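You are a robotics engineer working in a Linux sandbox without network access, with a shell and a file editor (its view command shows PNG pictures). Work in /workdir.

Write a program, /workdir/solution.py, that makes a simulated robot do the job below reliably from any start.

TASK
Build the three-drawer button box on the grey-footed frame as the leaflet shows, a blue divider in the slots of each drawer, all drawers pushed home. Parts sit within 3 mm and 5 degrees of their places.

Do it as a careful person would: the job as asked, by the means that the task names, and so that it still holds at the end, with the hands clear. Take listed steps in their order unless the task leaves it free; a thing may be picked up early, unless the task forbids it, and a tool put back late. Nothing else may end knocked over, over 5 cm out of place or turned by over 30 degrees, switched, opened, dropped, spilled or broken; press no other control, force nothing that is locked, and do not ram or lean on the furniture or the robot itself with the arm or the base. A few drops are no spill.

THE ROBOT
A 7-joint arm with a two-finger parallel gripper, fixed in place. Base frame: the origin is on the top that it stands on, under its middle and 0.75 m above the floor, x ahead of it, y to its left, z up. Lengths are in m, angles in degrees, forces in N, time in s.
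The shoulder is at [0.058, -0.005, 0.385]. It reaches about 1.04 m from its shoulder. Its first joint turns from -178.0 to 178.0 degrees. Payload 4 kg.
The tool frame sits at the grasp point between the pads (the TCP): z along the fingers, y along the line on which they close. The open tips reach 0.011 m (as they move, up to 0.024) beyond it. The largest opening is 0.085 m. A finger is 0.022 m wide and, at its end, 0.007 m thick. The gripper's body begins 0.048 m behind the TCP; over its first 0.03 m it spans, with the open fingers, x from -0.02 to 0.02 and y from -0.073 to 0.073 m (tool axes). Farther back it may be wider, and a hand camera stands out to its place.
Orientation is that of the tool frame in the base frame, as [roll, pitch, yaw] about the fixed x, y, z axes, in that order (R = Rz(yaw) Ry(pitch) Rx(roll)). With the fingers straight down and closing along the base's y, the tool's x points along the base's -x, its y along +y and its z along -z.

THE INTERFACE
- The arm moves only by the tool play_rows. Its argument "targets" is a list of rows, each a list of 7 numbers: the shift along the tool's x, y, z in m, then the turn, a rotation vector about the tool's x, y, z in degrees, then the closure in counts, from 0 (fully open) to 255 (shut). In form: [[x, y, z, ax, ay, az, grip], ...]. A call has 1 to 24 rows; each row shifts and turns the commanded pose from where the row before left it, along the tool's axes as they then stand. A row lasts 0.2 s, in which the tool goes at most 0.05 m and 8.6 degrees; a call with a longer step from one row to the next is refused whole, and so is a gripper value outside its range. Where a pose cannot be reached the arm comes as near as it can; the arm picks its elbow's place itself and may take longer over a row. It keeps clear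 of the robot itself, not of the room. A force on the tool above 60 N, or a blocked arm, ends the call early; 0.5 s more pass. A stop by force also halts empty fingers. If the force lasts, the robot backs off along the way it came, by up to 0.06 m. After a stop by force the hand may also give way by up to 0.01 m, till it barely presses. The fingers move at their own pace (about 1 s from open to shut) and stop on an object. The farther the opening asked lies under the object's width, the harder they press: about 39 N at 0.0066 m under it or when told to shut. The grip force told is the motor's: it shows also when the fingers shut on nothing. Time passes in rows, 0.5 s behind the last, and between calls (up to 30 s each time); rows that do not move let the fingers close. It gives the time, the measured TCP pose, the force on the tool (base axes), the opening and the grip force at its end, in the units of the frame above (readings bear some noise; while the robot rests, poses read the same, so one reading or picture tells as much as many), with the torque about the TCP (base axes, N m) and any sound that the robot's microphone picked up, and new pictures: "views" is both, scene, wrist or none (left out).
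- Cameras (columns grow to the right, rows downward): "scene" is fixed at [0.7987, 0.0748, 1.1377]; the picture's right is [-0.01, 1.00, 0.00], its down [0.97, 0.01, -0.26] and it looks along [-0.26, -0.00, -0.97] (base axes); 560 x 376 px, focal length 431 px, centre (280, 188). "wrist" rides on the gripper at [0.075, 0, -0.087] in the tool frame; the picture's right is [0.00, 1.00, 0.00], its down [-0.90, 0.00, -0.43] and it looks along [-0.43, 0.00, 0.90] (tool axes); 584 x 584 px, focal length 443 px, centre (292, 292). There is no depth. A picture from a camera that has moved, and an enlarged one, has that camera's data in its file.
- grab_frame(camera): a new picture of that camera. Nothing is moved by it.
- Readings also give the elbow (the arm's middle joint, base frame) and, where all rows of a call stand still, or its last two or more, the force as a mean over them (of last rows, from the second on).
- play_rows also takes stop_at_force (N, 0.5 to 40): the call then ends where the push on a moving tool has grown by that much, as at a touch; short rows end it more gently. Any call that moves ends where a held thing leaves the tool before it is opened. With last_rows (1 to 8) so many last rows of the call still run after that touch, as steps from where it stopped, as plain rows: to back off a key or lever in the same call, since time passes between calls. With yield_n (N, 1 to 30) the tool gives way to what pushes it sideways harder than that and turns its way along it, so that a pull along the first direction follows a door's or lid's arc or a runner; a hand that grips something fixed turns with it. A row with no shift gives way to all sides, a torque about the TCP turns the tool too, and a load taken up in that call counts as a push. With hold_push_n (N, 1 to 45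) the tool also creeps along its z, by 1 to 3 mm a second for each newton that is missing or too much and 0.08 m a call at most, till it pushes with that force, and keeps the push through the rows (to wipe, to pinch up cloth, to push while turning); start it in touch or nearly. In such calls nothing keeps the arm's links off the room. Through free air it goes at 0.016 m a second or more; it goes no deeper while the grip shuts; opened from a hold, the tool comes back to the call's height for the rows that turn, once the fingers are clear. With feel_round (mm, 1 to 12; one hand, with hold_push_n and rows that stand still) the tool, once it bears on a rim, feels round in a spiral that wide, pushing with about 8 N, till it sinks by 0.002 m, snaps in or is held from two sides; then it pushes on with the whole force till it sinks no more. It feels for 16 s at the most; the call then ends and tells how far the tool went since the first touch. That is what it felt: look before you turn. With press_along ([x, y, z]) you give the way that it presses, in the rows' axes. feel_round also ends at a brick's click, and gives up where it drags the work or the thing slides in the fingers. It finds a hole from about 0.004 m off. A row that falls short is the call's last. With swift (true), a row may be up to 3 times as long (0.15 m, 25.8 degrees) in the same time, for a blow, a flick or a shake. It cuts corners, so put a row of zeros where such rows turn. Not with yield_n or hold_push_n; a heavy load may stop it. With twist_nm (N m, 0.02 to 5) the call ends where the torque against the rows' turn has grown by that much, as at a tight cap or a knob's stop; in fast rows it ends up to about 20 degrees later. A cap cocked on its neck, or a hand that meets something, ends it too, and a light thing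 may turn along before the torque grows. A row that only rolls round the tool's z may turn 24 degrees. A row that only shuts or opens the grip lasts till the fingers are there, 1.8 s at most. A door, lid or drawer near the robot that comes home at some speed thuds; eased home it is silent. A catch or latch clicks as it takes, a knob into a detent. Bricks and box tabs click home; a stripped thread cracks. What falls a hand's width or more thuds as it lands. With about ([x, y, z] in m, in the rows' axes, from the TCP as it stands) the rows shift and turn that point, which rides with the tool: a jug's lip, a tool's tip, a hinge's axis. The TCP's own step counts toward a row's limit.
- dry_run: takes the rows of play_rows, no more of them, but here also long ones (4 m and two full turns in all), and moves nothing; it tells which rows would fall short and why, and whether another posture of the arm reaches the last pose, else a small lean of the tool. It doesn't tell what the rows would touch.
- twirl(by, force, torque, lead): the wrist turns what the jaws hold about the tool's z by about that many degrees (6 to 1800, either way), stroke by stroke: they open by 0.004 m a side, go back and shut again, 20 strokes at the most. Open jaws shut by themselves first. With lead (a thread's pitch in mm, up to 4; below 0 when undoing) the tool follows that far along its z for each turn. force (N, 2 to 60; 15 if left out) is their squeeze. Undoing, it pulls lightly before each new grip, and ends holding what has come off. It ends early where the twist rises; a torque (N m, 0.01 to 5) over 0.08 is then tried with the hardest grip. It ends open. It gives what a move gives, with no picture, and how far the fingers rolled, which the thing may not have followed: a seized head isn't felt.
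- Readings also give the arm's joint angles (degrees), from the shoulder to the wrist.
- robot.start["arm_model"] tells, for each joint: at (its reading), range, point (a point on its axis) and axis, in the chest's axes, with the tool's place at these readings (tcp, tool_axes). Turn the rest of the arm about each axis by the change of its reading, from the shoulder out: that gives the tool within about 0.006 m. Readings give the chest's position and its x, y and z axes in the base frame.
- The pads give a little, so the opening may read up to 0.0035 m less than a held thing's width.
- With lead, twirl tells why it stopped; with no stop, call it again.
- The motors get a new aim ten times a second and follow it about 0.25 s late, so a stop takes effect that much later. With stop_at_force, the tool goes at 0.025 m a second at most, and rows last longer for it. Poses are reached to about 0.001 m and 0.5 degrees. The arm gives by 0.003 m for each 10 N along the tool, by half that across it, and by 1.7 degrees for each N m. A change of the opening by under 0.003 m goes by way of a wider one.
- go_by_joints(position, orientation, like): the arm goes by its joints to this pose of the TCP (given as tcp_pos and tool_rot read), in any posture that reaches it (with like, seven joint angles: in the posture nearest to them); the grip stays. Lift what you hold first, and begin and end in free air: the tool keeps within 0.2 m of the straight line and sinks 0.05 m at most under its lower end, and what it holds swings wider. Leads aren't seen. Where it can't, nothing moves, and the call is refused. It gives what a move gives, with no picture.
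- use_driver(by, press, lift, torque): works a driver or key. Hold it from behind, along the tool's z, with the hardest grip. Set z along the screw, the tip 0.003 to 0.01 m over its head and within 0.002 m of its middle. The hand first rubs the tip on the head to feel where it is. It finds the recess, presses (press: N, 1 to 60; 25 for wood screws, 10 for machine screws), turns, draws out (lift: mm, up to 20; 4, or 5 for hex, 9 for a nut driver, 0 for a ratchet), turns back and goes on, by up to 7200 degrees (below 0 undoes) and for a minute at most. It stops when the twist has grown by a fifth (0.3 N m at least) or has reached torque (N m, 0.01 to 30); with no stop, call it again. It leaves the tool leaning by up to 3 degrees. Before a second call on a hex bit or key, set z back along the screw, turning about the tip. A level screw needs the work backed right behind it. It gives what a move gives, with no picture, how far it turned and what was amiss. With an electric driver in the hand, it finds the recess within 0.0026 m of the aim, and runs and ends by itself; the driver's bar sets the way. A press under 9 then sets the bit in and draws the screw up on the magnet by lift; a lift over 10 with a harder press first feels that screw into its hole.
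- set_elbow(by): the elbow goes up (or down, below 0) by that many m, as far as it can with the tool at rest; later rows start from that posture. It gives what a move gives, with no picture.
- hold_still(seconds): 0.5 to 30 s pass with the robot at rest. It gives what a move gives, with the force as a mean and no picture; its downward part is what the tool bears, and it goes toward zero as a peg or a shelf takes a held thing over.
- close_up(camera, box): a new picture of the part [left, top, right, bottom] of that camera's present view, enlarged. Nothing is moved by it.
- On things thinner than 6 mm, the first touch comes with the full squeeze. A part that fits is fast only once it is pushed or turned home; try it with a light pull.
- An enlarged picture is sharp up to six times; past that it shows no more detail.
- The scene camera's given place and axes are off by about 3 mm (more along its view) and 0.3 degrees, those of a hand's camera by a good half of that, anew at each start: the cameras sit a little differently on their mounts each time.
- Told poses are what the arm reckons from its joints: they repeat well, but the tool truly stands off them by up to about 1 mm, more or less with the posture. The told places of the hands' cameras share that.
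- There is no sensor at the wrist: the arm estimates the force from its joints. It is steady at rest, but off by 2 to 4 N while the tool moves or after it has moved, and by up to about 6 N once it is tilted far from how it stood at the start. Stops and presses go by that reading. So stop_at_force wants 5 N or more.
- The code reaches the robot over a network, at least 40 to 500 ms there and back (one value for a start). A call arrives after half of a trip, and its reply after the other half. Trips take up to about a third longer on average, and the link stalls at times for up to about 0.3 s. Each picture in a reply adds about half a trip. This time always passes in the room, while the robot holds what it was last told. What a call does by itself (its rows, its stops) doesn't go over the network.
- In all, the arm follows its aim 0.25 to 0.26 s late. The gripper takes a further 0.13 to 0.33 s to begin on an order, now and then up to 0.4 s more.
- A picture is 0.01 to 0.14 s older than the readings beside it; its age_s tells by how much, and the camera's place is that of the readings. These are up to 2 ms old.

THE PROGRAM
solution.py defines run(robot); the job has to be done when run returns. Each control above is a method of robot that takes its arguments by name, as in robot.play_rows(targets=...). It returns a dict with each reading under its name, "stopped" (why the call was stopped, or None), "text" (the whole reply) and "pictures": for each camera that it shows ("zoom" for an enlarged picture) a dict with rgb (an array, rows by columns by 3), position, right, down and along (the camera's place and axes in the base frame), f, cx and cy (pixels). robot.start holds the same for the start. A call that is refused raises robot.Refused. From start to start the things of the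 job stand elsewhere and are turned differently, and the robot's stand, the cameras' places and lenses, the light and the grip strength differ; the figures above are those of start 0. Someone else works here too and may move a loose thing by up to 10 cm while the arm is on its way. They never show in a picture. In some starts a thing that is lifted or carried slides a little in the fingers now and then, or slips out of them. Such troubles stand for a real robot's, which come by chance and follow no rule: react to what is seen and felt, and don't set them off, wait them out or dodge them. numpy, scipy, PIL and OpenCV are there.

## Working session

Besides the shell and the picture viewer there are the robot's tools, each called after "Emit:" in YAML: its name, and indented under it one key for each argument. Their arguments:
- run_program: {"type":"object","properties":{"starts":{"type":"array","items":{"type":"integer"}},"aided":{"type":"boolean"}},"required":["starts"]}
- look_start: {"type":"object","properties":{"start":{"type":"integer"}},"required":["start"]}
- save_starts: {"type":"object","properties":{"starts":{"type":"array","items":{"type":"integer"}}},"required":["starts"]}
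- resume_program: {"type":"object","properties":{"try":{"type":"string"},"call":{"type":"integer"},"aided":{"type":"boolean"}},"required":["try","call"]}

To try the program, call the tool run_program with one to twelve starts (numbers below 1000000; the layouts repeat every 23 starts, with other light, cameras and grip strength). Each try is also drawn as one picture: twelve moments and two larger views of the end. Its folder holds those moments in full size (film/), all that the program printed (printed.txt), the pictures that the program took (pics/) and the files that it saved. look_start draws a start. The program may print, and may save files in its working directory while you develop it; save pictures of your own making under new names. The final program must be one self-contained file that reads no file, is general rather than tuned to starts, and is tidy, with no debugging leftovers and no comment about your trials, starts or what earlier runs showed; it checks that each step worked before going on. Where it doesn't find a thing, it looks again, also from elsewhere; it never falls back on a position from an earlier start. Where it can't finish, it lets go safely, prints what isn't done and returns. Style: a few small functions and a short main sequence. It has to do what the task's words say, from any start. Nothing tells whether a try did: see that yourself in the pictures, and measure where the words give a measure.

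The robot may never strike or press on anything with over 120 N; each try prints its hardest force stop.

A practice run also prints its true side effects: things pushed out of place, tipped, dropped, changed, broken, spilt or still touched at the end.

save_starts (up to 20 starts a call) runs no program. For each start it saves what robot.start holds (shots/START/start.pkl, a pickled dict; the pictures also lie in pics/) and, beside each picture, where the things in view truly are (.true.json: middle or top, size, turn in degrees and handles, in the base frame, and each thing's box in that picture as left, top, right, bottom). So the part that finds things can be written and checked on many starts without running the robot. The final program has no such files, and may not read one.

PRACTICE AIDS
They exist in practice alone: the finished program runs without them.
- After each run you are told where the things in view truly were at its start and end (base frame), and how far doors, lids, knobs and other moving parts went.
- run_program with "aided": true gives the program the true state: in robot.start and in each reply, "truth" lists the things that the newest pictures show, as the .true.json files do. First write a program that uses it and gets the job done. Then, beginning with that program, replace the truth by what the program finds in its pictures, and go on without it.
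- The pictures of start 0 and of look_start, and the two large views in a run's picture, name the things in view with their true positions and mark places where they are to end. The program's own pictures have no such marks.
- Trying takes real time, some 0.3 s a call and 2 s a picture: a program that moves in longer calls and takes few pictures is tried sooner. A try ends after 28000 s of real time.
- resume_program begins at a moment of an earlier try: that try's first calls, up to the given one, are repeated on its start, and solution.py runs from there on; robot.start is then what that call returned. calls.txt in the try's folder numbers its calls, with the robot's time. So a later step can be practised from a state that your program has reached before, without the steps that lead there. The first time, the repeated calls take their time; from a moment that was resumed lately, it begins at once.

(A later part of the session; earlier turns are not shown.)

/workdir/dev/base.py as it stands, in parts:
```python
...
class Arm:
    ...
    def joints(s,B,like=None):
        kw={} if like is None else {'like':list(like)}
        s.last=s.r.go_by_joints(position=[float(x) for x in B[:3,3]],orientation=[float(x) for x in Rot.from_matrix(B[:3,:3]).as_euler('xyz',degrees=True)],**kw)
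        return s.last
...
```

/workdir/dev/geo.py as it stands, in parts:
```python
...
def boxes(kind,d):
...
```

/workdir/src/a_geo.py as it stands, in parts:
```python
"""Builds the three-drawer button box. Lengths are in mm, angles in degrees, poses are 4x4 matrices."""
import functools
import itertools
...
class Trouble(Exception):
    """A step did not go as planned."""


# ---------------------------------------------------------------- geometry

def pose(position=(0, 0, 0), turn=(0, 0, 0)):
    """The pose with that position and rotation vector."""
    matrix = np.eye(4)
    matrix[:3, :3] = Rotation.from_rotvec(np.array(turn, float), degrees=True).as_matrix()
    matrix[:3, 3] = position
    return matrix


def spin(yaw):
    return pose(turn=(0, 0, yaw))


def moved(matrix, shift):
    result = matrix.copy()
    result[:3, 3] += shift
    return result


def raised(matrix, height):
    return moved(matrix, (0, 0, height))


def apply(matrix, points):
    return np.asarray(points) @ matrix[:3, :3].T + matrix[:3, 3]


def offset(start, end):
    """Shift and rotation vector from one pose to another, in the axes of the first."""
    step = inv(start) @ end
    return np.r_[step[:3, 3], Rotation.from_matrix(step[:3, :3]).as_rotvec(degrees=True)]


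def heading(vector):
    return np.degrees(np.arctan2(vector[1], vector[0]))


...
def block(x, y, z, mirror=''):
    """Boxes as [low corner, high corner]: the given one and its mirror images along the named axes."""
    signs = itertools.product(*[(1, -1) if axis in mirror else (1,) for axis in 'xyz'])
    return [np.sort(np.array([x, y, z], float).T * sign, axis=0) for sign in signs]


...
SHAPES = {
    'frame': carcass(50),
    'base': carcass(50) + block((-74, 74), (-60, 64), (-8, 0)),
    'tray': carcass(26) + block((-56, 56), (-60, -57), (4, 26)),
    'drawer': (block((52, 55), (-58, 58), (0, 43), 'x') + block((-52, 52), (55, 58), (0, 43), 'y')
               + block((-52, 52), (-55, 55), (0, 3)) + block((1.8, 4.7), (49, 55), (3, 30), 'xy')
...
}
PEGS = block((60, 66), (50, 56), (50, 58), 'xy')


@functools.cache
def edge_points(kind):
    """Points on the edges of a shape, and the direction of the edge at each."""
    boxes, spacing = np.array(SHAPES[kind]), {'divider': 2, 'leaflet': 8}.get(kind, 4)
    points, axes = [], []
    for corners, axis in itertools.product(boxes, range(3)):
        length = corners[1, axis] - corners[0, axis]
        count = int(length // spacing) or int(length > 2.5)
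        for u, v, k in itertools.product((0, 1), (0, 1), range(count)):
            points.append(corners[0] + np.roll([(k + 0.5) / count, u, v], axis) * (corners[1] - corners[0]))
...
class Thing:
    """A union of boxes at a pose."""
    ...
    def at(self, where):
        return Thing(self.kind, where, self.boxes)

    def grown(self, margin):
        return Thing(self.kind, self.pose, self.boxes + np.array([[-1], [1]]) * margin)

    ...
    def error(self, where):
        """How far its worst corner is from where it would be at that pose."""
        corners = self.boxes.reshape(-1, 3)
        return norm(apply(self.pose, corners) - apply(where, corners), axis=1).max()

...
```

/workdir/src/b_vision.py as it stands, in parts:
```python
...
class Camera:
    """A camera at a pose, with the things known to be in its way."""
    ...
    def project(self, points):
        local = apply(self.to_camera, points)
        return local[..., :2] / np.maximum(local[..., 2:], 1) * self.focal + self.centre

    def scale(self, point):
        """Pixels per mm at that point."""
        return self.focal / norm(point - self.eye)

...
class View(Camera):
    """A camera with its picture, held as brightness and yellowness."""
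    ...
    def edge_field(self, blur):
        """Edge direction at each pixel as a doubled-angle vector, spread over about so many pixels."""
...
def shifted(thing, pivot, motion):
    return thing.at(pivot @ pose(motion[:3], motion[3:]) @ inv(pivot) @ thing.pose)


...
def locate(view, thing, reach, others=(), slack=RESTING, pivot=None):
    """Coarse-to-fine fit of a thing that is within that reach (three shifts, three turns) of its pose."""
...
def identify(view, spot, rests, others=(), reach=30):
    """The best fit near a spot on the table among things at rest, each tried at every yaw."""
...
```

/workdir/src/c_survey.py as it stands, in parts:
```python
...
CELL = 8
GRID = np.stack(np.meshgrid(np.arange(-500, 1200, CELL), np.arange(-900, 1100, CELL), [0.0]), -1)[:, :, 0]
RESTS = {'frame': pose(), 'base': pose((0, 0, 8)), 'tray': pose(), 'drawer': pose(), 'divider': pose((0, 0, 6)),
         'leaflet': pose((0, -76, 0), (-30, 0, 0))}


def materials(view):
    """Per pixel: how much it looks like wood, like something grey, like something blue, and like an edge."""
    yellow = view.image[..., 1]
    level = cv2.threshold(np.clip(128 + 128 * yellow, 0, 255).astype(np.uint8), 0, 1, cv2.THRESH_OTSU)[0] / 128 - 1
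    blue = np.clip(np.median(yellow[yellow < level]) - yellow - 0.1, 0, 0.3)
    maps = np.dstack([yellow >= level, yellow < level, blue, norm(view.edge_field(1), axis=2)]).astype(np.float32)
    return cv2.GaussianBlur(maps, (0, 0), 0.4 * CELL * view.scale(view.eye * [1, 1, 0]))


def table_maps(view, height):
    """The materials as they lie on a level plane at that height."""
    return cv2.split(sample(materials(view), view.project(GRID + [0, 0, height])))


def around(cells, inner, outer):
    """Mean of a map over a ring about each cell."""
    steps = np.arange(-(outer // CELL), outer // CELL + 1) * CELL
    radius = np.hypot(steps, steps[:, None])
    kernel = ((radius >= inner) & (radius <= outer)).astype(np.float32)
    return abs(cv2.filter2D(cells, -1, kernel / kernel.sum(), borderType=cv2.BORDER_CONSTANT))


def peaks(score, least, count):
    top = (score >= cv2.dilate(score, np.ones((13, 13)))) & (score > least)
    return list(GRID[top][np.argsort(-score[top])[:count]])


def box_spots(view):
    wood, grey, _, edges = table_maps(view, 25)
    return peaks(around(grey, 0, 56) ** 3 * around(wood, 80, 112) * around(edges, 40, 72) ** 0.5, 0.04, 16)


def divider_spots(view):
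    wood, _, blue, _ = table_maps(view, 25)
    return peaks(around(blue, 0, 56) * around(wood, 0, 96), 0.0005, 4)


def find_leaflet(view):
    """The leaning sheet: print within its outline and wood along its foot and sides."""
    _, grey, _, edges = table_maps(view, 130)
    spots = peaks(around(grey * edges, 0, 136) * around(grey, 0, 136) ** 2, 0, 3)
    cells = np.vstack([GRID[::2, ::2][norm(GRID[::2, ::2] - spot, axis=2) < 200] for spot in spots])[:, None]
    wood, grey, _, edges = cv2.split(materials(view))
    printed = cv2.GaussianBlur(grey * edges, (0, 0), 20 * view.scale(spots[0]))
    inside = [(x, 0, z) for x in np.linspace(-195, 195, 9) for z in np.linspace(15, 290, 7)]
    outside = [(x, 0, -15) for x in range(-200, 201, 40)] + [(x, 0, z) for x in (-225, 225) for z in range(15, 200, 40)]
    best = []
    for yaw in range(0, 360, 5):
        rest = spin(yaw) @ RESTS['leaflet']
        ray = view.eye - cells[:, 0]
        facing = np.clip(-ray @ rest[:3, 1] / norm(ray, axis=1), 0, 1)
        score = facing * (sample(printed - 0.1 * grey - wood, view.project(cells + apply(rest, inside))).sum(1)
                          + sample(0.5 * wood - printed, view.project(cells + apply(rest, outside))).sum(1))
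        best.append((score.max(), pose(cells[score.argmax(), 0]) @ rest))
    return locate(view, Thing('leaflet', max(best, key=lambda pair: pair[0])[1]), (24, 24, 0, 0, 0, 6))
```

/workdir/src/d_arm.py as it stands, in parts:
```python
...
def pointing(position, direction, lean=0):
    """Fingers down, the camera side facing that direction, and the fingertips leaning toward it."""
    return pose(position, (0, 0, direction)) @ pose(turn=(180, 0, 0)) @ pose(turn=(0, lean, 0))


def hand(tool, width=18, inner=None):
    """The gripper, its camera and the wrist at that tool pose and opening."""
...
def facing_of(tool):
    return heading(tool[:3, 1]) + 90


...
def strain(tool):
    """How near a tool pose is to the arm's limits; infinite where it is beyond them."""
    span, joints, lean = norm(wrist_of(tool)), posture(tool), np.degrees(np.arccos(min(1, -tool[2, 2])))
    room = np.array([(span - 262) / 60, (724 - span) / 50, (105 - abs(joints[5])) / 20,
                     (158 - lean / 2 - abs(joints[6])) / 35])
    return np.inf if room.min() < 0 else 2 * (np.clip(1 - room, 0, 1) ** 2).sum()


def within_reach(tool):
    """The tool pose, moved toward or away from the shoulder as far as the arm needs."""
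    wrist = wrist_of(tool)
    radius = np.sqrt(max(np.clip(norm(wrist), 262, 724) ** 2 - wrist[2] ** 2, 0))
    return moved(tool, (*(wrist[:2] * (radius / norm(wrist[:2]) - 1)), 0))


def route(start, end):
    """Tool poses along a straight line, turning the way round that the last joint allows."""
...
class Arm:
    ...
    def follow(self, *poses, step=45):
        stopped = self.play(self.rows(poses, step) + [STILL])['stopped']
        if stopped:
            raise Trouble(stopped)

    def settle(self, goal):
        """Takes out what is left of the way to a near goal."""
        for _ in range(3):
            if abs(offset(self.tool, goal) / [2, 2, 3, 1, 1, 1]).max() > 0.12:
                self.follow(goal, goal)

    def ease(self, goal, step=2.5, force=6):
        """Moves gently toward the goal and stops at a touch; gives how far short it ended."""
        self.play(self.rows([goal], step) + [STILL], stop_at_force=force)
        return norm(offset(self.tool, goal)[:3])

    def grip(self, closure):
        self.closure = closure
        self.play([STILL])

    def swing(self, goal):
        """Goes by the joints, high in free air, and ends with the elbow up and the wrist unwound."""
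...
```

```bash
cd /workdir; cat >> src/c_survey.py <<'E'

def blue_only(view):
    """The view with all edges blurred away but those of blue things."""
    keep = cv2.GaussianBlur(cv2.dilate(np.float32(view.image[..., 1] < view.grey - 0.2), np.ones((13, 13))), (0, 0), 3)
    smooth, result = cv2.GaussianBlur(view.image, (0, 0), 12), copy.copy(view)
    result.image, result.fields = smooth + keep[..., None] * (view.image - smooth), {}
    return result

E
python3 - <<'E'
s=open('/workdir/src/c_survey.py').read()
old=s[s.index('def materials'):s.index('def table_maps')]
new='''def colour_levels(view):
    """The yellowness of grey things, and that above which a pixel is wood."""
    yellow = view.image[..., 1]
    level = cv2.threshold(np.clip(128 + 128 * yellow, 0, 255).astype(np.uint8), 0, 1, cv2.THRESH_OTSU)[0] / 128 - 1
    return np.median(yellow[yellow <= level + 0.01]), level


def materials(view):
    """Per pixel: how much it looks like wood, like something grey, like something blue, and like an edge."""
    yellow, (grey, level) = view.image[..., 1], colour_levels(view)
    maps = np.dstack([yellow >= level, yellow < level, np.clip(grey - yellow - 0.1, 0, 0.3), norm(view.edge_field(1), axis=2)])
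    return cv2.GaussianBlur(maps.astype(np.float32), (0, 0), 0.4 * CELL * view.scale(view.eye * [1, 1, 0]))


'''
s=s.replace(old,new)
s=s.replace("def blue_only(view):","def blue_only(view, grey):").replace("view.grey - 0.2","grey - 0.2")
s=s.replace('''def box_spots(view):
    wood, grey, _, edges = table_maps(view, 25)''','''def box_spots(view, height=25):
    wood, grey, _, edges = table_maps(view, height)''').replace("0.04, 16)","0.04, 12)")
s=s.replace('''RESTS = {'frame': pose(), 'base': pose((0, 0, 8)), 'tray': pose(), 'drawer': pose(), 'divider': pose((0, 0, 6)),
         'leaflet': pose((0, -76, 0), (-30, 0, 0))}
''','''LEANING = pose((0, -76, 0), (-30, 0, 0))                    # the leaflet, about its middle
''').replace("RESTS['leaflet']","LEANING")
open('/workdir/src/c_survey.py','w').write(s)
s=open('/workdir/src/a_geo.py').read()
s=s.replace("import functools","import collections\nimport copy\nimport functools")
s=s.replace('''PEGS = block((60, 66), (50, 56), (50, 58), 'xy')
''','''PEGS = block((60, 66), (50, 56), (50, 58), 'xy')

# The leaflet's steps, and each part's place in the frame or drawer that takes it.
STEPS = ['drawer', 'divider', 'frame', 'drawer', 'divider', 'frame', 'drawer', 'divider', 'tray']
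SEATS = {'drawer': (0, -1, 4), 'divider': (0, 0, 3), 'frame': (0, 0, 50), 'tray': (0, 0, 50)}

# SHAPES[n] is the box as a whole after n steps.
SHAPES[0] = SHAPES['base']
for done, part_kind in enumerate(STEPS):
    place = np.array(SEATS[part_kind]) + (0, 0, done // 3 * 50) + np.array(SEATS['drawer']) * (part_kind == 'divider')
    SHAPES[done + 1] = SHAPES[done] + [box + place for box in SHAPES[part_kind]]
''')
s=s.replace('''    """A step did not go as planned."""
''','''    """A step did not go as planned."""


class Lost(Trouble):
    """A thing is not where it was last seen."""
''')
open('/workdir/src/a_geo.py','w').write(s)
E
cat > src/e_plan.py <<'E'

# ---------------------------------------------------------------- planning

# Walls to pinch: middle, direction, shifts along it, and heights of the fingertips.
SIDES = [((58, 0), 90, (0, 15, -15), (16,)), ((-58, 0), 90, (0, 15, -15), (16,)), ((0, 58.5), 0, (0, 22, -22), (16,))]
WALLS = {
    'frame': SIDES,
    'base': SIDES,
    'tray': [(middle, along, (0, 20, -20), (8,)) for middle, along in
             (((58, 0), 90), ((-58, 0), 90), ((0, 58.5), 0), ((0, -58.5), 0))],
    'drawer': [((0, -56.5), 0, (37, -37, 34, -34), (20, 26)), ((0, 56.5), 0, (24, -24), (16,)),
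               ((53.5, 0), 90, (0, 25, -25), (16,)), ((-53.5, 0), 90, (0, 25, -25), (16,))],
    'divider': [((0, 0), 90, (0, 20, -20), (17,))],
}
Grasp = collections.namedtuple('Grasp', 'cost pose')
Target = collections.namedtuple('Target', 'host seat pull')     # a drawer goes in `pull` short of its seat


@functools.cache
def grasps(kind):
    """Tool poses in a part's frame that pinch one of its walls and touch nothing else of it."""
    found, part = [], Thing(kind, pose())
    for middle, along, shifts, tips in WALLS[kind]:
        for shift, tip, turn, lean in itertools.product(shifts, tips, (0, 180), (0, 15, -15, 30, -30, 45, -45)):
            tool = pointing(apply(pose((*middle, tip), (0, 0, along)), (shift, 0, 0)), along + turn, lean)
            tool = moved(tool, -14 * tool[:3, 2] * (1, 1, 0) + (0, 0, 11 * abs(tool[2, 0]) - 24 * tool[2, 2]))
            if hand(tool, inner=2.5).grown((2, 0, 2)).gap([part]) > 0.2:
                found.append(Grasp(abs(lean) / 15 + abs(shift - shifts[0] * np.sign(shift)) / 20
                                   + (tip - tips[0]) / 6, tool))
    return sorted(found, key=lambda grasp: grasp.cost)


def effort(tool, things):
    """How awkward it is to come down to a tool pose among those things; infinite where it can't be done."""
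    cost = strain(tool) + strain(raised(tool, 60))
    if cost == np.inf:
        return cost
    gap = min(hand(raised(tool, height)).gap(things) for height in (0, 60, 130))
    return cost + 10 / gap if gap > 2 else np.inf


def goal_of(target):
    return target.seat if target.host is None else target.host.pose @ target.seat


def entry_of(target):
    return goal_of(target) @ pose((0, -target.pull, 0))


def placing_effort(job, part, grasp, target):
    if part.at(entry_of(target)).gap(job.things(part, *job.stack)) < 3:
        return np.inf
    ends = [entry_of(target), goal_of(target)] if target.pull else [goal_of(target)]
    return max(effort(end @ grasp, job.things(part)) for end in ends) - target.pull / 10


def targets_for(job, kind):
    """The ways in which a part of that kind can go onto the box."""
    host = [t for t in job.stack if t.kind in (('drawer',) if kind == 'divider' else ('base', 'frame'))][-1]
    turns = (0, 180) if kind in ('divider', 'tray') else (0,)
    pulls = (30, 15, 4) if kind == 'drawer' else (0,)
    return [Target(host, pose(SEATS[kind], (0, 0, turn)), pull) for turn in turns for pull in pulls]


def best_transfer(job, part, targets):
    """The cheapest (cost, grasp, target) that takes the part from where it lies to one of the targets."""
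    best = np.inf, None, None
    for grasp in grasps(part.kind):
        if grasp.cost - 3 > best[0]:
            break
        picking = grasp.cost + effort(part.pose @ grasp.pose, job.things(part))
        for target in targets if picking - 3 < best[0] else ():
            cost = picking + placing_effort(job, part, grasp.pose, target)
            if cost < best[0]:
                best = cost, grasp.pose, target
    return best


def clear_height(job, path):
    """The path, lifted where the hand or its load would otherwise pass close to something."""
    things, margin = job.things(job.held), 12 if job.held is None else 20
    for floor in range(int(min(p[2, 3] for p in path)), 520, 12):
        lifted = [within_reach(raised(p, max(0, floor - p[2, 3]))) for p in path]
        if all(job.gap_at(p, things) > margin for p in lifted):
            return lifted
    raise Trouble('no free way')


def viewpoint(job, thing, tool):
    """A pose a little above the tool pose, and turned like it, that gives a good view of the thing."""
    def cost(where):
        camera = Camera(job.arm.lens, where @ MOUNT, job.carried_at(where))
        _, normals, motion = camera.sight(thing, pose(thing.middle), job.things(thing, job.held), 2)
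        rate = np.einsum('ni,nij->nj', normals, motion)
        spread = np.sqrt(np.trace(inv(rate.T @ rate + np.diag(RESTING ** -2))))
        return 3 * spread + 60 / (len(rate) + 1) + norm(where[:3, 3] - tool[:3, 3]) / 150

    level = spin(facing_of(tool))
    spots = [within_reach(moved(tool, apply(level, shift))) for shift in
             itertools.product((-90, -45, 0, 45), (-100, -50, 0, 50, 100), (35, 65, 100, 150))]
    things = job.things(job.held)
    free = [s for s in spots if min(job.gap_at(s, things), job.gap_at(s, [thing.grown((60, 60, 0))])) > 15]
    return min(free, key=cost, default=within_reach(raised(tool, 200)))

E
cat > src/f_job.py <<'E'

# ---------------------------------------------------------------- looking

class Job:
    """What is known of the table: fixed things, loose parts, the box so far, and the part in the hand."""

    def __init__(self, robot):
        self.arm, self.loose, self.stack = Arm(robot), [], []
        self.fixed = {'stand': Thing('stand', pose()),
                      'table': Thing('table', pose(), block((-2000, 2000), (-2000, 2000), (-50, -6)))}
        self.held = self.grip = self.origin = self.wood = None
        self.box_seen = False

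    @property
    def done(self):
        return max(0, len(self.stack) - 1)

    def things(self, *without):
        return [t for t in [*self.fixed.values(), *self.loose, *self.stack] if t not in without]

    def carried_at(self, tool):
        return [hand(tool)] + ([] if self.held is None else [self.held.at(tool @ self.grip)])

    def gap_at(self, tool, things):
        return min(carried.gap(things) for carried in self.carried_at(tool))

    def missing(self):
        needed = collections.Counter(STEPS[self.done:] + [self.done] * (not self.box_seen))
        return needed - collections.Counter(t.kind for t in [*self.loose, self.held] if t)

    def move(self, thing, where):
        """Takes a thing's new pose; a part of the box takes the whole box along."""
        motion = where @ inv(thing.pose)
        for member in self.stack if thing in self.stack else [thing]:
            member.pose = motion @ member.pose

    def add(self, thing):
        if thing.kind == self.done:
            self.stack, self.box_seen = self.stack or [Thing('base', thing.pose)], True
            self.move(self.stack[0], thing.pose)
        else:
            self.loose.append(thing)

    def forget(self, thing):
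        if thing in self.stack:
            self.box_seen = False
        self.loose = [t for t in self.loose if t is not thing]


def close_up(job, camera, view, spot):
    half = int(min(125 * view.scale(spot), view.size.min() / 2 - 1))
    u, v = np.clip(view.project(spot), half, view.size - half - 1).astype(int).tolist()
    close = job.arm.view(camera, [u - half, v - half, u + half, v + half])
    close.blockers = view.blockers
    return close


def search_boxes(job, camera, view):
    """Identifies what stands at each likely spot, until no box part is missing."""
    rests = [Thing(kind, pose()) for kind in ('frame', 'tray', 'drawer')] + [Thing(job.done, pose((0, 0, 8)))]
    spots = box_spots(view)
    if job.done and not job.box_seen:
        spots = [job.stack[0].middle] + box_spots(view, job.stack[-1].middle[2] * 0.7) + spots
    for spot in spots:
        known = job.loose + job.stack * job.box_seen
        if set(job.missing()) - {'divider'} and all(norm((t.middle - spot)[:2]) > 60 for t in known):
            found = identify(close_up(job, camera, view, spot + (0, 0, 25)), spot, rests, known, reach=36)
            if found.share > GOOD and found.kind in job.missing():
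                job.add(found)


def search_dividers(job, camera, view):
    """Picks the dividers out of each blue spot, and the rack under them."""
    rests = [Thing('divider', pose((0, 0, 6))), Thing('divider', pose((-19, 0, 1.6), (0, 90, 0)))]
    for spot in divider_spots(view):
        if 'divider' not in job.missing():
            return
        close = close_up(job, camera, view, spot + (0, 0, 25))
        blue, standing = blue_only(close, colour_levels(view)[0]), False
        while 'divider' in job.missing():
            found = identify(blue, spot, rests, [t.grown(3) for t in job.loose + job.stack], reach=66)
            if found.share < 0.5 or found.surplus < 10:
                break
            job.add(found)
            standing = standing or found.pose[2, 2] > 0.9
        if standing:
            job.fixed['rack'] = identify(close, spot, [Thing('rack', pose())], job.loose, reach=48)


def park(job, turn, lean):
    """Draws the arm in toward its stand, clear of the scene camera's view, with the wrist camera looking out."""
    arm = job.arm
    bearing = np.clip(heading(1000 * np.array(arm.robot.start['pictures']['scene']['position']) - SHOULDER) + turn, -100, 70)
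    goal = pointing(apply(spin(bearing), (360, 0, 450)) + SHOULDER * (1, 1, 0), bearing, lean)
    if arm.tool[2, 3] < 360:
        arm.follow(within_reach(raised(arm.tool, 360 - arm.tool[2, 3])))
    arm.swing(goal)


def survey(job):
    """Looks for everything that is missing, with both cameras and from one place after another."""
    for place in [None] * bool(job.stack) + [(0, 25), (-50, 35), (50, 35), (0, 55), (0, 0)]:
        if place:
            park(job, *place)
        else:
            travel(job, within_reach(raised(job.arm.tool, 140)))
        for camera in ('scene', 'wrist') if place else ('wrist', 'scene'):
            view = job.arm.view(camera)
            view.blockers = job.carried_at(job.arm.tool)
            if camera == 'scene' and place:
                job.wood = table_maps(view, 0)[0]
                leaflet = find_leaflet(view)
                if leaflet.share > GOOD:
                    job.fixed['leaflet'] = leaflet.grown(8)
            search_boxes(job, camera, view)
            search_dividers(job, camera, view)
            if not job.missing() and 'leaflet' in job.fixed:
                return


def look(job):
    """A wrist view, with the held part measured anew in it, since it may slide in the fingers."""
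    view, tool = job.arm.view('wrist'), job.arm.tool
    if job.held is not None:
        if job.arm.width < 1:
            raise Trouble('the hand is empty')
        held = job.held.at(tool @ job.grip)
        fit = locate(view, held, (4, 3, 4, 0, 3, 0), slack=FREE, pivot=tool)
        if fit.share < 0.8:
            tries = [shifted(held, tool, (0, 0, 0, 0, turn, 0)) for turn in range(-32, 33, 8)]
            fit = max([fit] + [locate(view, t, (14, 3, 14, 0, 4, 0), slack=FREE, pivot=tool) for t in tries],
                      key=lambda t: t.surplus)
        if fit.share < 0.55:
            raise Trouble(f'the {fit.kind} cannot be made out in the hand')
        job.held.pose, job.grip = fit.pose, inv(tool) @ fit.pose
        view.blockers.append(fit.grown(1))
    return view


def refresh(job, view, things, reach):
    """Measures anew those of the things that the view shows well."""
    for thing in things:
        fit = locate(view, thing, (reach, reach, 0, 0, 0, 2), job.things(thing))
        if fit.share > GOOD and fit.surplus > 25:
            thing.pose = fit.pose


def sight(job, thing, tool):
    """Goes to look at a thing with the hand turned as at that tool pose, and measures it."""
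    travel(job, viewpoint(job, thing, tool))
    view = look(job)
    fit = locate(view, thing, (16, 16, 0, 0, 0, 7), job.things(thing))
    if fit.share < GOOD:
        job.forget(thing)
        raise Lost(f'the {thing.kind} is not where it was')
    job.move(thing, fit.pose)
    refresh(job, view, [t for t in job.loose if t is not thing and t.kind != 'divider'], 10)
    return view


# ---------------------------------------------------------------- handling

ENTRY = {'drawer': 50, 'divider': 44, 'frame': 13, 'tray': 13, 'base': 13}     # eased down from this high


def travel(job, goal, down=True):
    """Goes up, across just clear of everything, and down to the goal, or else stays above it."""
    path = clear_height(job, route(job.arm.tool, goal))
    job.arm.follow(path[0], *path, path[-1], *[goal, goal] * down, step=45)


def fetch(job, part, grasp):
    """Pinches a part and lifts it off."""
    arm = job.arm
    arm.grip(AJAR)
    if abs(arm.joints[2]) > 50 or abs(arm.joints[4]) > 90:
        arm.follow(within_reach(raised(arm.tool, 360 - arm.tool[2, 3])))
        above = part.pose @ grasp
        arm.swing(within_reach(raised(above, 360 - above[2, 3])))
    sight(job, part, part.pose @ grasp)
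    travel(job, part.pose @ grasp, down=False)
    if arm.ease(part.pose @ grasp, step=5) > 3:
        raise Trouble(f'the fingers met something on the way to the {part.kind}')
    arm.grip(SHUT)
    if not 1.5 < arm.width < 5.5:
        raise Trouble(f'the fingers did not close on the wall of the {part.kind}')
    job.forget(part)
    job.held, job.grip, job.origin = part, inv(grasp), part.pose
    arm.follow(raised(arm.tool, 20), step=8)


def let_go(job):
    part, job.held = job.held, None
    job.arm.grip(AJAR)
    job.loose.append(part)


def insert(job, target, dither):
    """Lowers the held part into its seat, sliding a drawer home, and checks that it sits there."""
    arm, part = job.arm, job.held
    sight(job, target.host, raised(entry_of(target), ENTRY[part.kind] - 10) @ inv(job.grip))
    entry = entry_of(target) @ pose(dither)
    travel(job, raised(entry, ENTRY[part.kind] + 6) @ inv(job.grip))
    look(job)
    arm.settle(raised(entry, ENTRY[part.kind]) @ inv(job.grip))
    if target.pull:
        if arm.ease(raised(entry, 1) @ inv(job.grip)) > 2:
            raise Trouble('the drawer caught on the frame')
        arm.ease(goal_of(target) @ pose(dither + (0, 0.3, 1)) @ inv(job.grip), step=4)
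    arm.ease(goal_of(target) @ pose(dither + (0, 0, -1)) @ inv(job.grip))
    look(job)
    if part.error(goal_of(target)) > 2.5:
        raise Trouble(f'the {part.kind} did not go home')


def check(job, part, target):
    """Looks at the part that was let go, and counts it to the box if it sits in its place."""
    view = sight(job, part, job.arm.tool)
    if part.kind in ('drawer', 'divider'):
        refresh(job, view, [target.host], 4)
    if part.error(goal_of(target)) > 2.5:
        raise Trouble(f'the {part.kind} is not in its place')
    job.forget(part)
    job.stack.append(part)


def install(job, kind, attempt):
    targets = targets_for(job, kind)
    if job.held is None:
        plans = [(*best_transfer(job, part, targets), part) for part in job.loose if part.kind == kind]
        cost, grasp, _, part = min(plans, key=lambda plan: plan[0], default=(np.inf, None, None, None))
        if cost == np.inf:
            raise Trouble(f'no way to take a {kind} to the box')
        fetch(job, part, grasp)
    part = job.held
    target = min(targets, key=lambda t: placing_effort(job, part, inv(job.grip), t))
    insert(job, target, np.array([(0, 0.6, -0.6)[attempt % 3], 0, 0]))
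    let_go(job)
    check(job, part, target)


def recover(job):
    """Gets the hand free and finds again whatever is missing."""
    arm = job.arm
    if job.held is not None and arm.width < 1:
        job.held = None
    if job.held is None:
        arm.grip(AJAR)
    arm.follow(clear_height(job, [arm.tool])[0], step=10)
    if job.missing():
        survey(job)


def run(robot):
    job = Job(robot)
    survey(job)
    for kind in STEPS:
        for attempt in range(5):
            try:
                install(job, kind, attempt)
                break
            except Trouble as trouble:
                print(f'{kind}: {trouble}')
                recover(job)
        else:
            print('Not done:', ', '.join(STEPS[job.done:]))
            return
    job.arm.follow(within_reach(raised(job.arm.tool, 100)))
E
cat > dev/load.py <<'E'
import glob,pickle,json,time,sys
for _f in sorted(glob.glob('/workdir/src/*.py')): exec(compile(open(_f).read(),_f,'exec'))
np.set_printoptions(suppress=True,precision=1,linewidth=200)
KN={'grey-footed drawer frame':'base','white drawer frame':'frame','white top tray':'tray','frosted drawer':'drawer','blue divider':'divider'}
E
cat > dev/tp1.py <<'E'
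exec(open('dev/load.py').read())
class Rb: pass
def mkjob(s):
    d=pickle.load(open(f'shots/{s}/start.pkl','rb')); rb=Rb(); rb.start=d
    job=Job(rb); p=d['pictures']['scene']
    w=pose(1000*np.asarray(p['position'])); w[:3,:3]=Rotation.from_matrix(np.array([p['right'],p['down'],p['along']]).T).as_matrix()
    v=View(p,w); job.fixed['leaflet']=find_leaflet(v).grown(8); job.wood=table_maps(v,0)[0]
    for t in json.load(open(f'shots/{s}/pics/000_scene.true.json'))['things']:
        k=KN.get(t['name'])
        if not k: continue
        P=pose((t['centre'][0]*1000,t['centre'][1]*1000,0),(0,0,t['yaw']))@pose({'base':(0,-2,8),'drawer':(0,9,0),'divider':(0,0,6)}.get(k,(0,0,0)))
        if k=='base': job.stack=[Thing(k,P)]; job.box_seen=True
        else: job.loose.append(Thing(k,P))
    dv=[t for t in job.loose if t.kind=='divider']
    job.fixed['rack']=Thing('rack',raised(dv[1].pose,-6))
    return job
def lean(g): return round(np.degrees(np.arcsin(g[2,0])))
def sim(job):
    out=[]
    for kind in STEPS:
        targets=targets_for(job,kind)
        plans=[(*best_transfer(job,p,targets),p) for p in job.loose if p.kind==kind]
        c,g,t,p=min(plans,key=lambda a:a[0])
        if c==np.inf: t=targets[0]; out.append(f'{kind[:3]} ***NONE***')
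        else: out.append(f'{kind[:3]} {c:.1f}'+(f' L{lean(g)}' if lean(g) else '')+(f' p{t.pull}' if kind=='drawer' and t.pull<30 else ''))
        job.forget(p); p.pose=goal_of(t); job.stack.append(p)
    return out
if __name__=='__main__':
    print({k:len(grasps(k)) for k in WALLS})
    print([(g.pose[:3,3].round(0).tolist(),lean(g.pose)) for g in grasps('drawer') if g.pose[1,3]<-55])
    for s in range(23):
        job=mkjob(s); t0=time.time()
        print(s,' | '.join(sim(job)),f'{time.time()-t0:.1f}s')
E
python3 dev/tp1.py
```

```text
{'frame': 94, 'base': 94, 'tray': 168, 'drawer': 124, 'divider': 42}
[([37.0, -56.0, 44.0], 0), ([37.0, -56.0, 44.0], 0), ([-37.0, -56.0, 44.0], 0), ([-37.0, -56.0, 44.0], 0), ([37.0, -56.0, 50.0], 0), ([37.0, -56.0, 50.0], 0), ([-37.0, -56.0, 50.0], 0), ([-37.0, -56.0, 50.0], 0), ([30.0, -56.0, 52.0], 15), ([30.0, -56.0, 52.0], -15), ([-30.0, -56.0, 52.0], -15), ([-30.0, -56.0, 52.0], 15), ([27.0, -56.0, 52.0], 30), ([41.0, -56.0, 52.0], -30), ([41.0, -56.0, 52.0], 30), ([27.0, -56.0, 52.0], -30), ([-41.0, -56.0, 52.0], 30), ([-27.0, -56.0, 52.0], -30), ([-27.0, -56.0, 52.0], 30), ([-41.0, -56.0, 52.0], -30), ([24.0, -56.0, 51.0], 45), ([24.0, -56.0, 51.0], -45), ([-24.0, -56.0, 51.0], -45), ([-24.0, -56.0, 51.0], 45)]
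0 dra -0.9 | div 2.7 | fra 1.1 | dra -0.9 | div 2.7 | fra 2.8 L15 | dra 0.1 | div 2.7 | tra 1.6 6.0s
1 dra -0.9 | div 2.7 | fra 1.1 | dra -0.9 | div 3.1 | fra 2.1 L-15 | dra 7.7 L30 p15 | div ***NONE*** | tra 3.5 L-15 4.5s
2 dra -0.9 | div 2.7 | fra 1.1 | dra -0.6 | div 2.7 | fra 2.3 | dra -0.3 | div 2.7 | tra 1.6 7.2s
3 dra -0.9 | div ***NONE*** | fra 1.1 | dra -0.9 | div ***NONE*** | fra 2.5 | dra -0.9 | div ***NONE*** | tra 1.6 4.2s
4 dra -0.4 | div 2.7 | fra 1.2 | dra -0.3 | div 2.7 | fra 3.5 L-30 | dra 1.9 | div 5.1 L-15 | tra 2.0 5.6s
5 dra -0.9 | div 2.7 | fra 2.2 L-15 | dra -0.5 | div 2.7 | fra 3.1 L-30 | dra 5.0 L30 p15 | div 5.0 L15 | tra 1.6 5.0s
6 dra -0.9 | div 2.7 | fra 1.1 | dra -0.9 | div 2.7 | fra 3.1 L-30 | dra 0.9 L15 | div 5.0 L-15 | tra 1.6 5.4s
7 dra 0.6 p15 | div 2.7 | fra 1.1 | dra -0.3 | div 2.7 | fra 1.1 | dra 2.9 L-30 | div 3.9 | tra 2.6 L-15 6.0s
8 dra 1.7 p4 | div 3.8 L-15 | fra 1.1 | dra -0.9 | div 3.8 L-15 | fra 1.5 | dra -0.4 | div ***NONE*** | tra 3.6 L30 5.1s
9 dra -0.9 | div 3.1 | fra 1.6 | dra -0.6 | div 5.8 L-15 | fra 1.8 | dra 5.0 L30 | div ***NONE*** | tra 2.4 4.1s
10 dra -0.9 | div 2.7 | fra 1.1 | dra -0.9 | div 2.7 | fra 3.1 L-30 | dra 2.7 | div 5.0 L15 | tra 2.0 7.8s
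11 dra 0.6 p15 | div 3.8 L-15 | fra 1.1 | dra -0.9 | div 3.9 L-15 | fra 3.4 L15 | dra -0.4 | div 5.0 L-15 | tra ***NONE*** 6.7s
12 dra -0.9 | div 2.7 | fra 1.1 | dra -0.9 | div 2.8 | fra 3.1 L-30 | dra 5.0 L15 p15 | div 4.8 L-15 | tra 1.6 5.5s
13 dra ***NONE*** | div 2.7 | fra 1.1 | dra -0.3 | div 2.7 | fra 11.5 L15 | dra -0.2 | div 5.0 L-15 | tra 3.9 L-30 4.7s
14 dra -0.9 | div 2.7 | fra 1.1 | dra -0.6 | div 2.8 | fra 3.1 L-30 | dra 6.0 L30 | div 4.8 L-15 | tra 1.6 5.3s
15 dra -0.8 | div 3.4 | fra 1.1 | dra -0.9 | div 3.2 | fra 1.1 | dra ***NONE*** | div 5.0 L-15 | tra 1.9 4.7s
16 dra -0.9 | div 3.8 L-15 | fra 1.1 | dra -0.9 | div 3.8 L-15 | fra 1.1 | dra -0.5 | div ***NONE*** | tra 5.2 L45 4.5s
17 dra 1.7 p4 | div 3.8 L-15 | fra 1.1 | dra -0.9 | div 3.8 L-15 | fra 3.1 L30 | dra 1.1 | div ***NONE*** | tra 5.6 L30 9.5s
18 dra -0.7 | div 2.7 | fra 1.1 | dra -0.9 | div 2.8 | fra 3.4 L-15 | dra 0.8 | div 4.8 L-15 | tra 1.6 6.7s
19 dra -0.3 | div 3.8 L-15 | fra 1.1 | dra -0.3 | div 3.8 L-15 | fra 1.1 | dra 3.2 L-15 | div 5.1 L-15 | tra 2.5 5.6s
20 dra -0.9 | div 2.7 | fra 1.1 | dra -0.9 | div 2.8 | fra 4.7 L15 | dra 3.5 L-45 | div 4.8 L-15 | tra 1.6 5.2s
21 dra 1.7 p4 | div 3.8 L-15 | fra 1.4 | dra -0.9 | div 3.8 L-15 | fra 2.1 L15 | dra -0.9 | div ***NONE*** | tra 7.4 L45 5.9s
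22 dra -0.9 | div 2.7 | fra 1.1 | dra -0.9 | div 2.8 | fra 3.1 L-15 | dra ***NONE*** | div 4.8 L-15 | tra 2.6 L-15 4.5s
```

```bash
cd /workdir; python3 - <<'E'
s=open('src/e_plan.py').read()
a=s.index('# Walls to pinch'); b=s.index('def effort(')
s=s[:a]+'''# Walls to pinch: the middle of the top edge, the direction, shifts along it, and depths of the fingertips.
FRAME_WALLS = [((58, 0, 50), 90, (0, 15), (34, 22)), ((-58, 0, 50), 90, (0, 15), (34, 22)), ((0, 58.5, 50), 0, (0, 22), (34, 22))]
WALLS = {
    'frame': FRAME_WALLS,
    'base': FRAME_WALLS,
    'tray': [((x, y, 26), 90 * (y == 0), (0, 20), (18,)) for x, y in ((58, 0), (-58, 0), (0, 58.5), (0, -58.5))],
    'drawer': [((0, -56.5, 43), 0, (37, 34), (23, 17)), ((0, 56.5, 43), 0, (24,), (23,)),
               ((53.5, 0, 43), 90, (0, 25), (23,)), ((-53.5, 0, 43), 90, (0, 25), (23,))],
    'divider': [((0, 0, 38), 90, (0, 20, 32), (21, 14))],
}
Grasp = collections.namedtuple('Grasp', 'cost opened closed')   # the tool in the part's frame, before and after
Target = collections.namedtuple('Target', 'host seat pull')     # a drawer goes in `pull` short of its seat
Plan = collections.namedtuple('Plan', 'cost part grasp target', defaults=(np.inf, None, None, None))


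@functools.cache
def grasps(kind):
    """Ways to pinch a wall of a part. For more reach the hand may lean along the wall, or across it,
    which tips the part up as the fingers close."""
    found, part = [], Thing(kind, pose())
    for top, along, shifts, depths in WALLS[kind]:
        for shift, depth, turn, lean in itertools.product(sorted({*shifts, *np.negative(shifts)}), depths, (0, 180),
                                                          (0, 15, -15, 30, -30, 45, -45)):
            pinch = pose(top, (0, 0, along)) @ pose((shift, 0, -depth / 2), (0, 0, turn))
            tool = pointing((0, 0, -depth / 2), 0, lean)
            tool = moved(tool, (-14 * tool[0, 2], 0, 11 * abs(tool[2, 0]) - 24 * tool[2, 2]))
            if hand(pinch @ tool, inner=2.5).grown((2, 0, 2)).gap([part]) < 0.2:
                continue
            for roll in (0, 10, -10, 20, -20, 28, -28):
                opened = pinch @ pose(turn=(roll, 0, 0)) @ tool
                tips_up = (opened @ inv(pinch @ tool))[2, 3] > 0 or kind == 'divider'
                if not roll or tips_up and hand(opened).gap([part]) > 1.5:
                    cost = abs(lean) / 15 + abs(abs(shift) - shifts[0]) / 20 + (depths[0] - depth) / 6 + abs(roll) * 0.6
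                    found.append(Grasp(cost, opened, pinch @ tool))
    return sorted(found, key=lambda grasp: grasp.cost)


'''+s[b:]
a=s.index('def placing_effort('); b=s.index('def clear_height(')
s=s[:a]+'''def placing_effort(job, part, tool, target):
    """Effort of putting a part on a target, with the tool at that pose in the part's frame."""
    if part.at(entry_of(target)).gap(job.things(part, *job.stack * (target.host is not None))) < 3:
        return np.inf
    ends = [entry_of(target), goal_of(target)] if target.pull else [goal_of(target)]
    return max(effort(end @ tool, job.things(part)) for end in ends) + (30 - target.pull) / 10 * (target.pull > 0)


def targets_for(job, kind):
    """The ways in which a part of that kind can go onto the box."""
    host = [t for t in job.stack if t.kind in (('drawer',) if kind == 'divider' else ('base', 'frame'))][-1]
    turns = (0, 180) if kind in ('divider', 'tray') else (0,)
    pulls = (30, 15, 4) if kind == 'drawer' else (0,)
    return [Target(host, pose(SEATS[kind], (0, 0, turn)), pull) for turn in turns for pull in pulls]


def best_transfer(job, parts, targets):
    """The cheapest plan that takes one of the parts from where it lies to one of the targets."""
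    best = Plan()
    for part in parts:
        for grasp in grasps(part.kind):
            if grasp.cost > best.cost:
                break
            picking = grasp.cost + effort(part.pose @ grasp.opened, job.things(part))
            for target in targets if picking < best.cost else ():
                cost = picking + placing_effort(job, part, grasp.closed, target)
                if cost < best.cost:
                    best = Plan(cost, part, grasp, target)
    return best


def direct_plan(job, kind):
    return best_transfer(job, [t for t in job.loose if t.kind == kind], targets_for(job, kind))


def free_places(job, part):
    """Level poses on bare table, the handiest first."""
    awkward = abs(norm((GRID - SHOULDER)[..., :2], axis=2) - 480) + norm(GRID - job.stack[0].middle, axis=2) / 3
    spots = peaks((around(job.wood, 0, 96) > 0.95) / np.float32(100 + awkward), 0, 4)
    places = [pose(spot - (0, 0, part.boxes[..., 2].min()), (0, 0, yaw)) for spot in spots for yaw in range(0, 360, 45)]
    return [place for place in places if part.at(place).gap(job.things(part, job.fixed['table'])) > 20]


def detour_plan(job, kind):
    """A plan that sets down the part itself, a neighbour or the bare base elsewhere, so that the step can be done."""
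    def cost_with(part, where):
        here, part.pose = part.pose, where
        cost, part.pose = direct_plan(job, kind).cost, here
        return cost

    movable = sorted((t for t in job.loose if t.kind != 'divider'), key=lambda t: norm(t.middle - job.stack[0].middle))
    in_the_way = [t for t in movable if cost_with(t, raised(t.pose, 2000)) < np.inf]
    for part in in_the_way + [t for t in movable if t.kind == kind] + job.stack * (job.done == 0):
        plans = []
        for place in free_places(job, part):
            plan = best_transfer(job, [part], [Target(None, place, 0)])
            if plan.cost < np.inf:
                plans.append(plan._replace(cost=plan.cost + cost_with(part, place)))
            if sum(p.cost < np.inf for p in plans) == 6:
                break
        best = min(plans, key=lambda p: p.cost, default=Plan())
        if best.cost < np.inf:
            return best
    return Plan()


'''+s[b:]
open('src/e_plan.py','w').write(s)
s=open('dev/tp1.py').read()
a=s.index('def sim(')
s=s[:a]+'''def desc(p):
    g=p.grasp; roll=norm(offset(g.opened,g.closed)[3:]); l=lean(g.closed)
    return f'{p.cost:.1f}'+(f' L{l}' if l else '')+(f' R{roll:.0f}' if roll>1 else '')+(f' p{p.target.pull}' if 0<p.target.pull<30 else '')
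def sim(job):
    out=[]
    for kind in STEPS:
        p=direct_plan(job,kind); pre=''
        if p.cost==np.inf:
            q=detour_plan(job,kind)
            if q.cost<np.inf:
                pre=f'[move {q.part.kind} {desc(q)} to {q.target.seat[:2,3]}] '; q.part.pose=q.target.seat; p=direct_plan(job,kind)
        if p.cost==np.inf: p=Plan(0,[t for t in job.loose if t.kind==kind][0],None,targets_for(job,kind)[0]); out.append(f'{kind[:3]} ***NONE***')
        else: out.append(f'{pre}{kind[:3]} {desc(p)}')
        cell=norm((GRID-p.part.middle)[...,:2],axis=2)<100; job.wood=np.where(cell,1,job.wood).astype(np.float32)
        job.forget(p.part); p.part.pose=goal_of(p.target); job.stack.append(p.part)
    return out
if __name__=='__main__':
    t0=time.time(); print({k:len(grasps(k)) for k in WALLS},time.time()-t0)
    for s in map(int,sys.argv[1:]):
        job=mkjob(s); t0=time.time()
        print(s,' | '.join(sim(job)),f'{time.time()-t0:.1f}s')
'''
open('dev/tp1.py','w').write(s)
E
export OMP_NUM_THREADS=1; python3 dev/tp1.py $(seq 0 11) > /tmp/a.txt & python3 dev/tp1.py $(seq 12 22) > /tmp/b.txt; wait; cat /tmp/a.txt /tmp/b.txt
```

```text
{'frame': 530, 'base': 530, 'tray': 664, 'drawer': 368, 'divider': 840} 0.5802121162414551
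0 dra 2.1 | div 2.5 | fra 1.1 | dra 2.1 | div 2.5 | fra 2.8 L15 | dra 3.1 | div 2.5 | tra 1.6 3.2s
1 dra 2.1 | div 2.5 | fra 1.1 | dra 2.1 | div 2.9 | fra 2.1 L-15 | dra 10.5 L30 p15 | div 8.9 R10 | tra 3.5 L-15 3.2s
2 dra 2.1 | div 2.5 | fra 1.1 | dra 2.4 | div 2.5 | fra 2.3 | dra 2.7 | div 2.5 | tra 1.6 4.1s
3 dra 2.1 | div 12.1 R10 | fra 1.1 | dra 2.1 | div 17.5 R20 | fra 2.5 | dra 2.1 | div ***NONE*** | tra 1.6 3.9s
4 dra 2.6 | div 2.5 | fra 1.2 | dra 2.6 | div 2.5 | fra 3.5 L-30 | dra 4.8 | div 4.9 L-15 | tra 2.0 4.1s
5 dra 2.1 | div 2.5 | fra 2.2 L-15 | dra 2.5 | div 2.5 | fra 3.1 L-30 | dra 7.9 L30 p15 | div 4.8 L-15 | tra 1.6 3.7s
6 dra 2.1 | div 2.5 | fra 1.1 | dra 2.1 | div 2.5 | fra 3.1 L-30 | dra 3.8 L15 | div 4.8 L-15 | tra 1.6 3.2s
7 dra 3.6 p15 | div 2.5 | fra 1.1 | dra 2.6 | div 2.5 | fra 1.1 | dra 5.9 L-30 | div 3.6 | tra 2.6 L-15 4.1s
8 dra 4.7 p4 | div 3.6 L-15 | fra 1.1 | dra 2.1 | div 3.6 L-15 | fra 1.5 | dra 2.6 | div 8.0 L-30 | tra 3.6 L30 4.9s
9 dra 2.1 | div 2.8 | fra 1.6 | dra 2.4 | div 5.6 L-15 | fra 1.8 | dra 7.9 L30 | div 10.7 L-15 R10 | tra 2.4 3.5s
10 dra 2.1 | div 2.5 | fra 1.1 | dra 2.1 | div 2.5 | fra 3.1 L-30 | dra 4.4 | div 4.8 L-15 | tra 2.0 5.3s
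11 dra 3.6 p15 | div 3.6 L-15 | fra 1.1 | dra 2.1 | div 3.7 L-15 | fra 3.4 L15 | dra 2.6 | div 4.8 L-30 | tra 14.2 L45 R10 6.2s
{'frame': 530, 'base': 530, 'tray': 664, 'drawer': 368, 'divider': 840} 0.5795848369598389
12 dra 2.1 | div 2.5 | fra 1.1 | dra 2.1 | div 2.5 | fra 3.1 L-30 | dra 7.0 L15 | div 4.6 L-15 | tra 1.6 3.2s
13 [move frame 5.5 L-30 to [ 124. -476.]] dra 2.6 | div 2.5 | fra 1.1 | dra 2.8 | div 2.5 | fra 1.1 | dra 2.6 | div 4.8 L-15 | tra 3.9 L-30 30.8s
14 dra 2.1 | div 2.5 | fra 1.1 | dra 2.4 | div 2.5 | fra 3.1 L-30 | dra 8.8 L30 | div 4.6 L-15 | tra 1.6 2.9s
15 dra 2.2 | div 3.1 | fra 1.1 | dra 2.1 | div 2.9 | fra 1.1 | dra 14.5 L-15 R10 | div 4.8 L-15 | tra 1.9 3.9s
16 dra 2.1 | div 3.6 L-15 | fra 1.1 | dra 2.1 | div 3.6 L-15 | fra 1.1 | dra 2.5 | div 8.0 L-30 | tra 5.2 L45 3.6s
17 dra 4.7 p4 | div 3.6 L-15 | fra 1.1 | dra 2.1 | div 3.6 L-15 | fra 3.1 L30 | dra 4.1 | div 8.0 L-30 | tra 5.6 L30 7.2s
18 dra 2.3 | div 2.5 | fra 1.1 | dra 2.1 | div 2.5 | fra 3.4 L-15 | dra 3.7 | div 4.6 L-15 | tra 1.6 3.3s
19 dra 2.6 | div 3.6 L-15 | fra 1.1 | dra 2.6 | div 3.6 L-15 | fra 1.1 | dra 5.7 L-15 | div 4.9 L-15 | tra 2.5 3.7s
20 dra 2.1 | div 2.5 | fra 1.1 | dra 2.1 | div 2.5 | fra 4.7 L15 | dra 6.5 L-45 | div 4.6 L-15 | tra 1.6 3.1s
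21 dra 4.7 p4 | div 3.6 L-15 | fra 1.4 | dra 2.1 | div 3.6 L-15 | fra 2.1 L15 | dra 2.1 | div 8.0 L-30 | tra 7.4 L45 4.8s
22 dra 2.1 | div 2.5 | fra 1.1 | dra 2.1 | div 2.5 | fra 3.1 L-15 | dra 12.6 L30 R10 | div 4.6 L-15 | tra 2.6 L-15 3.1s
```

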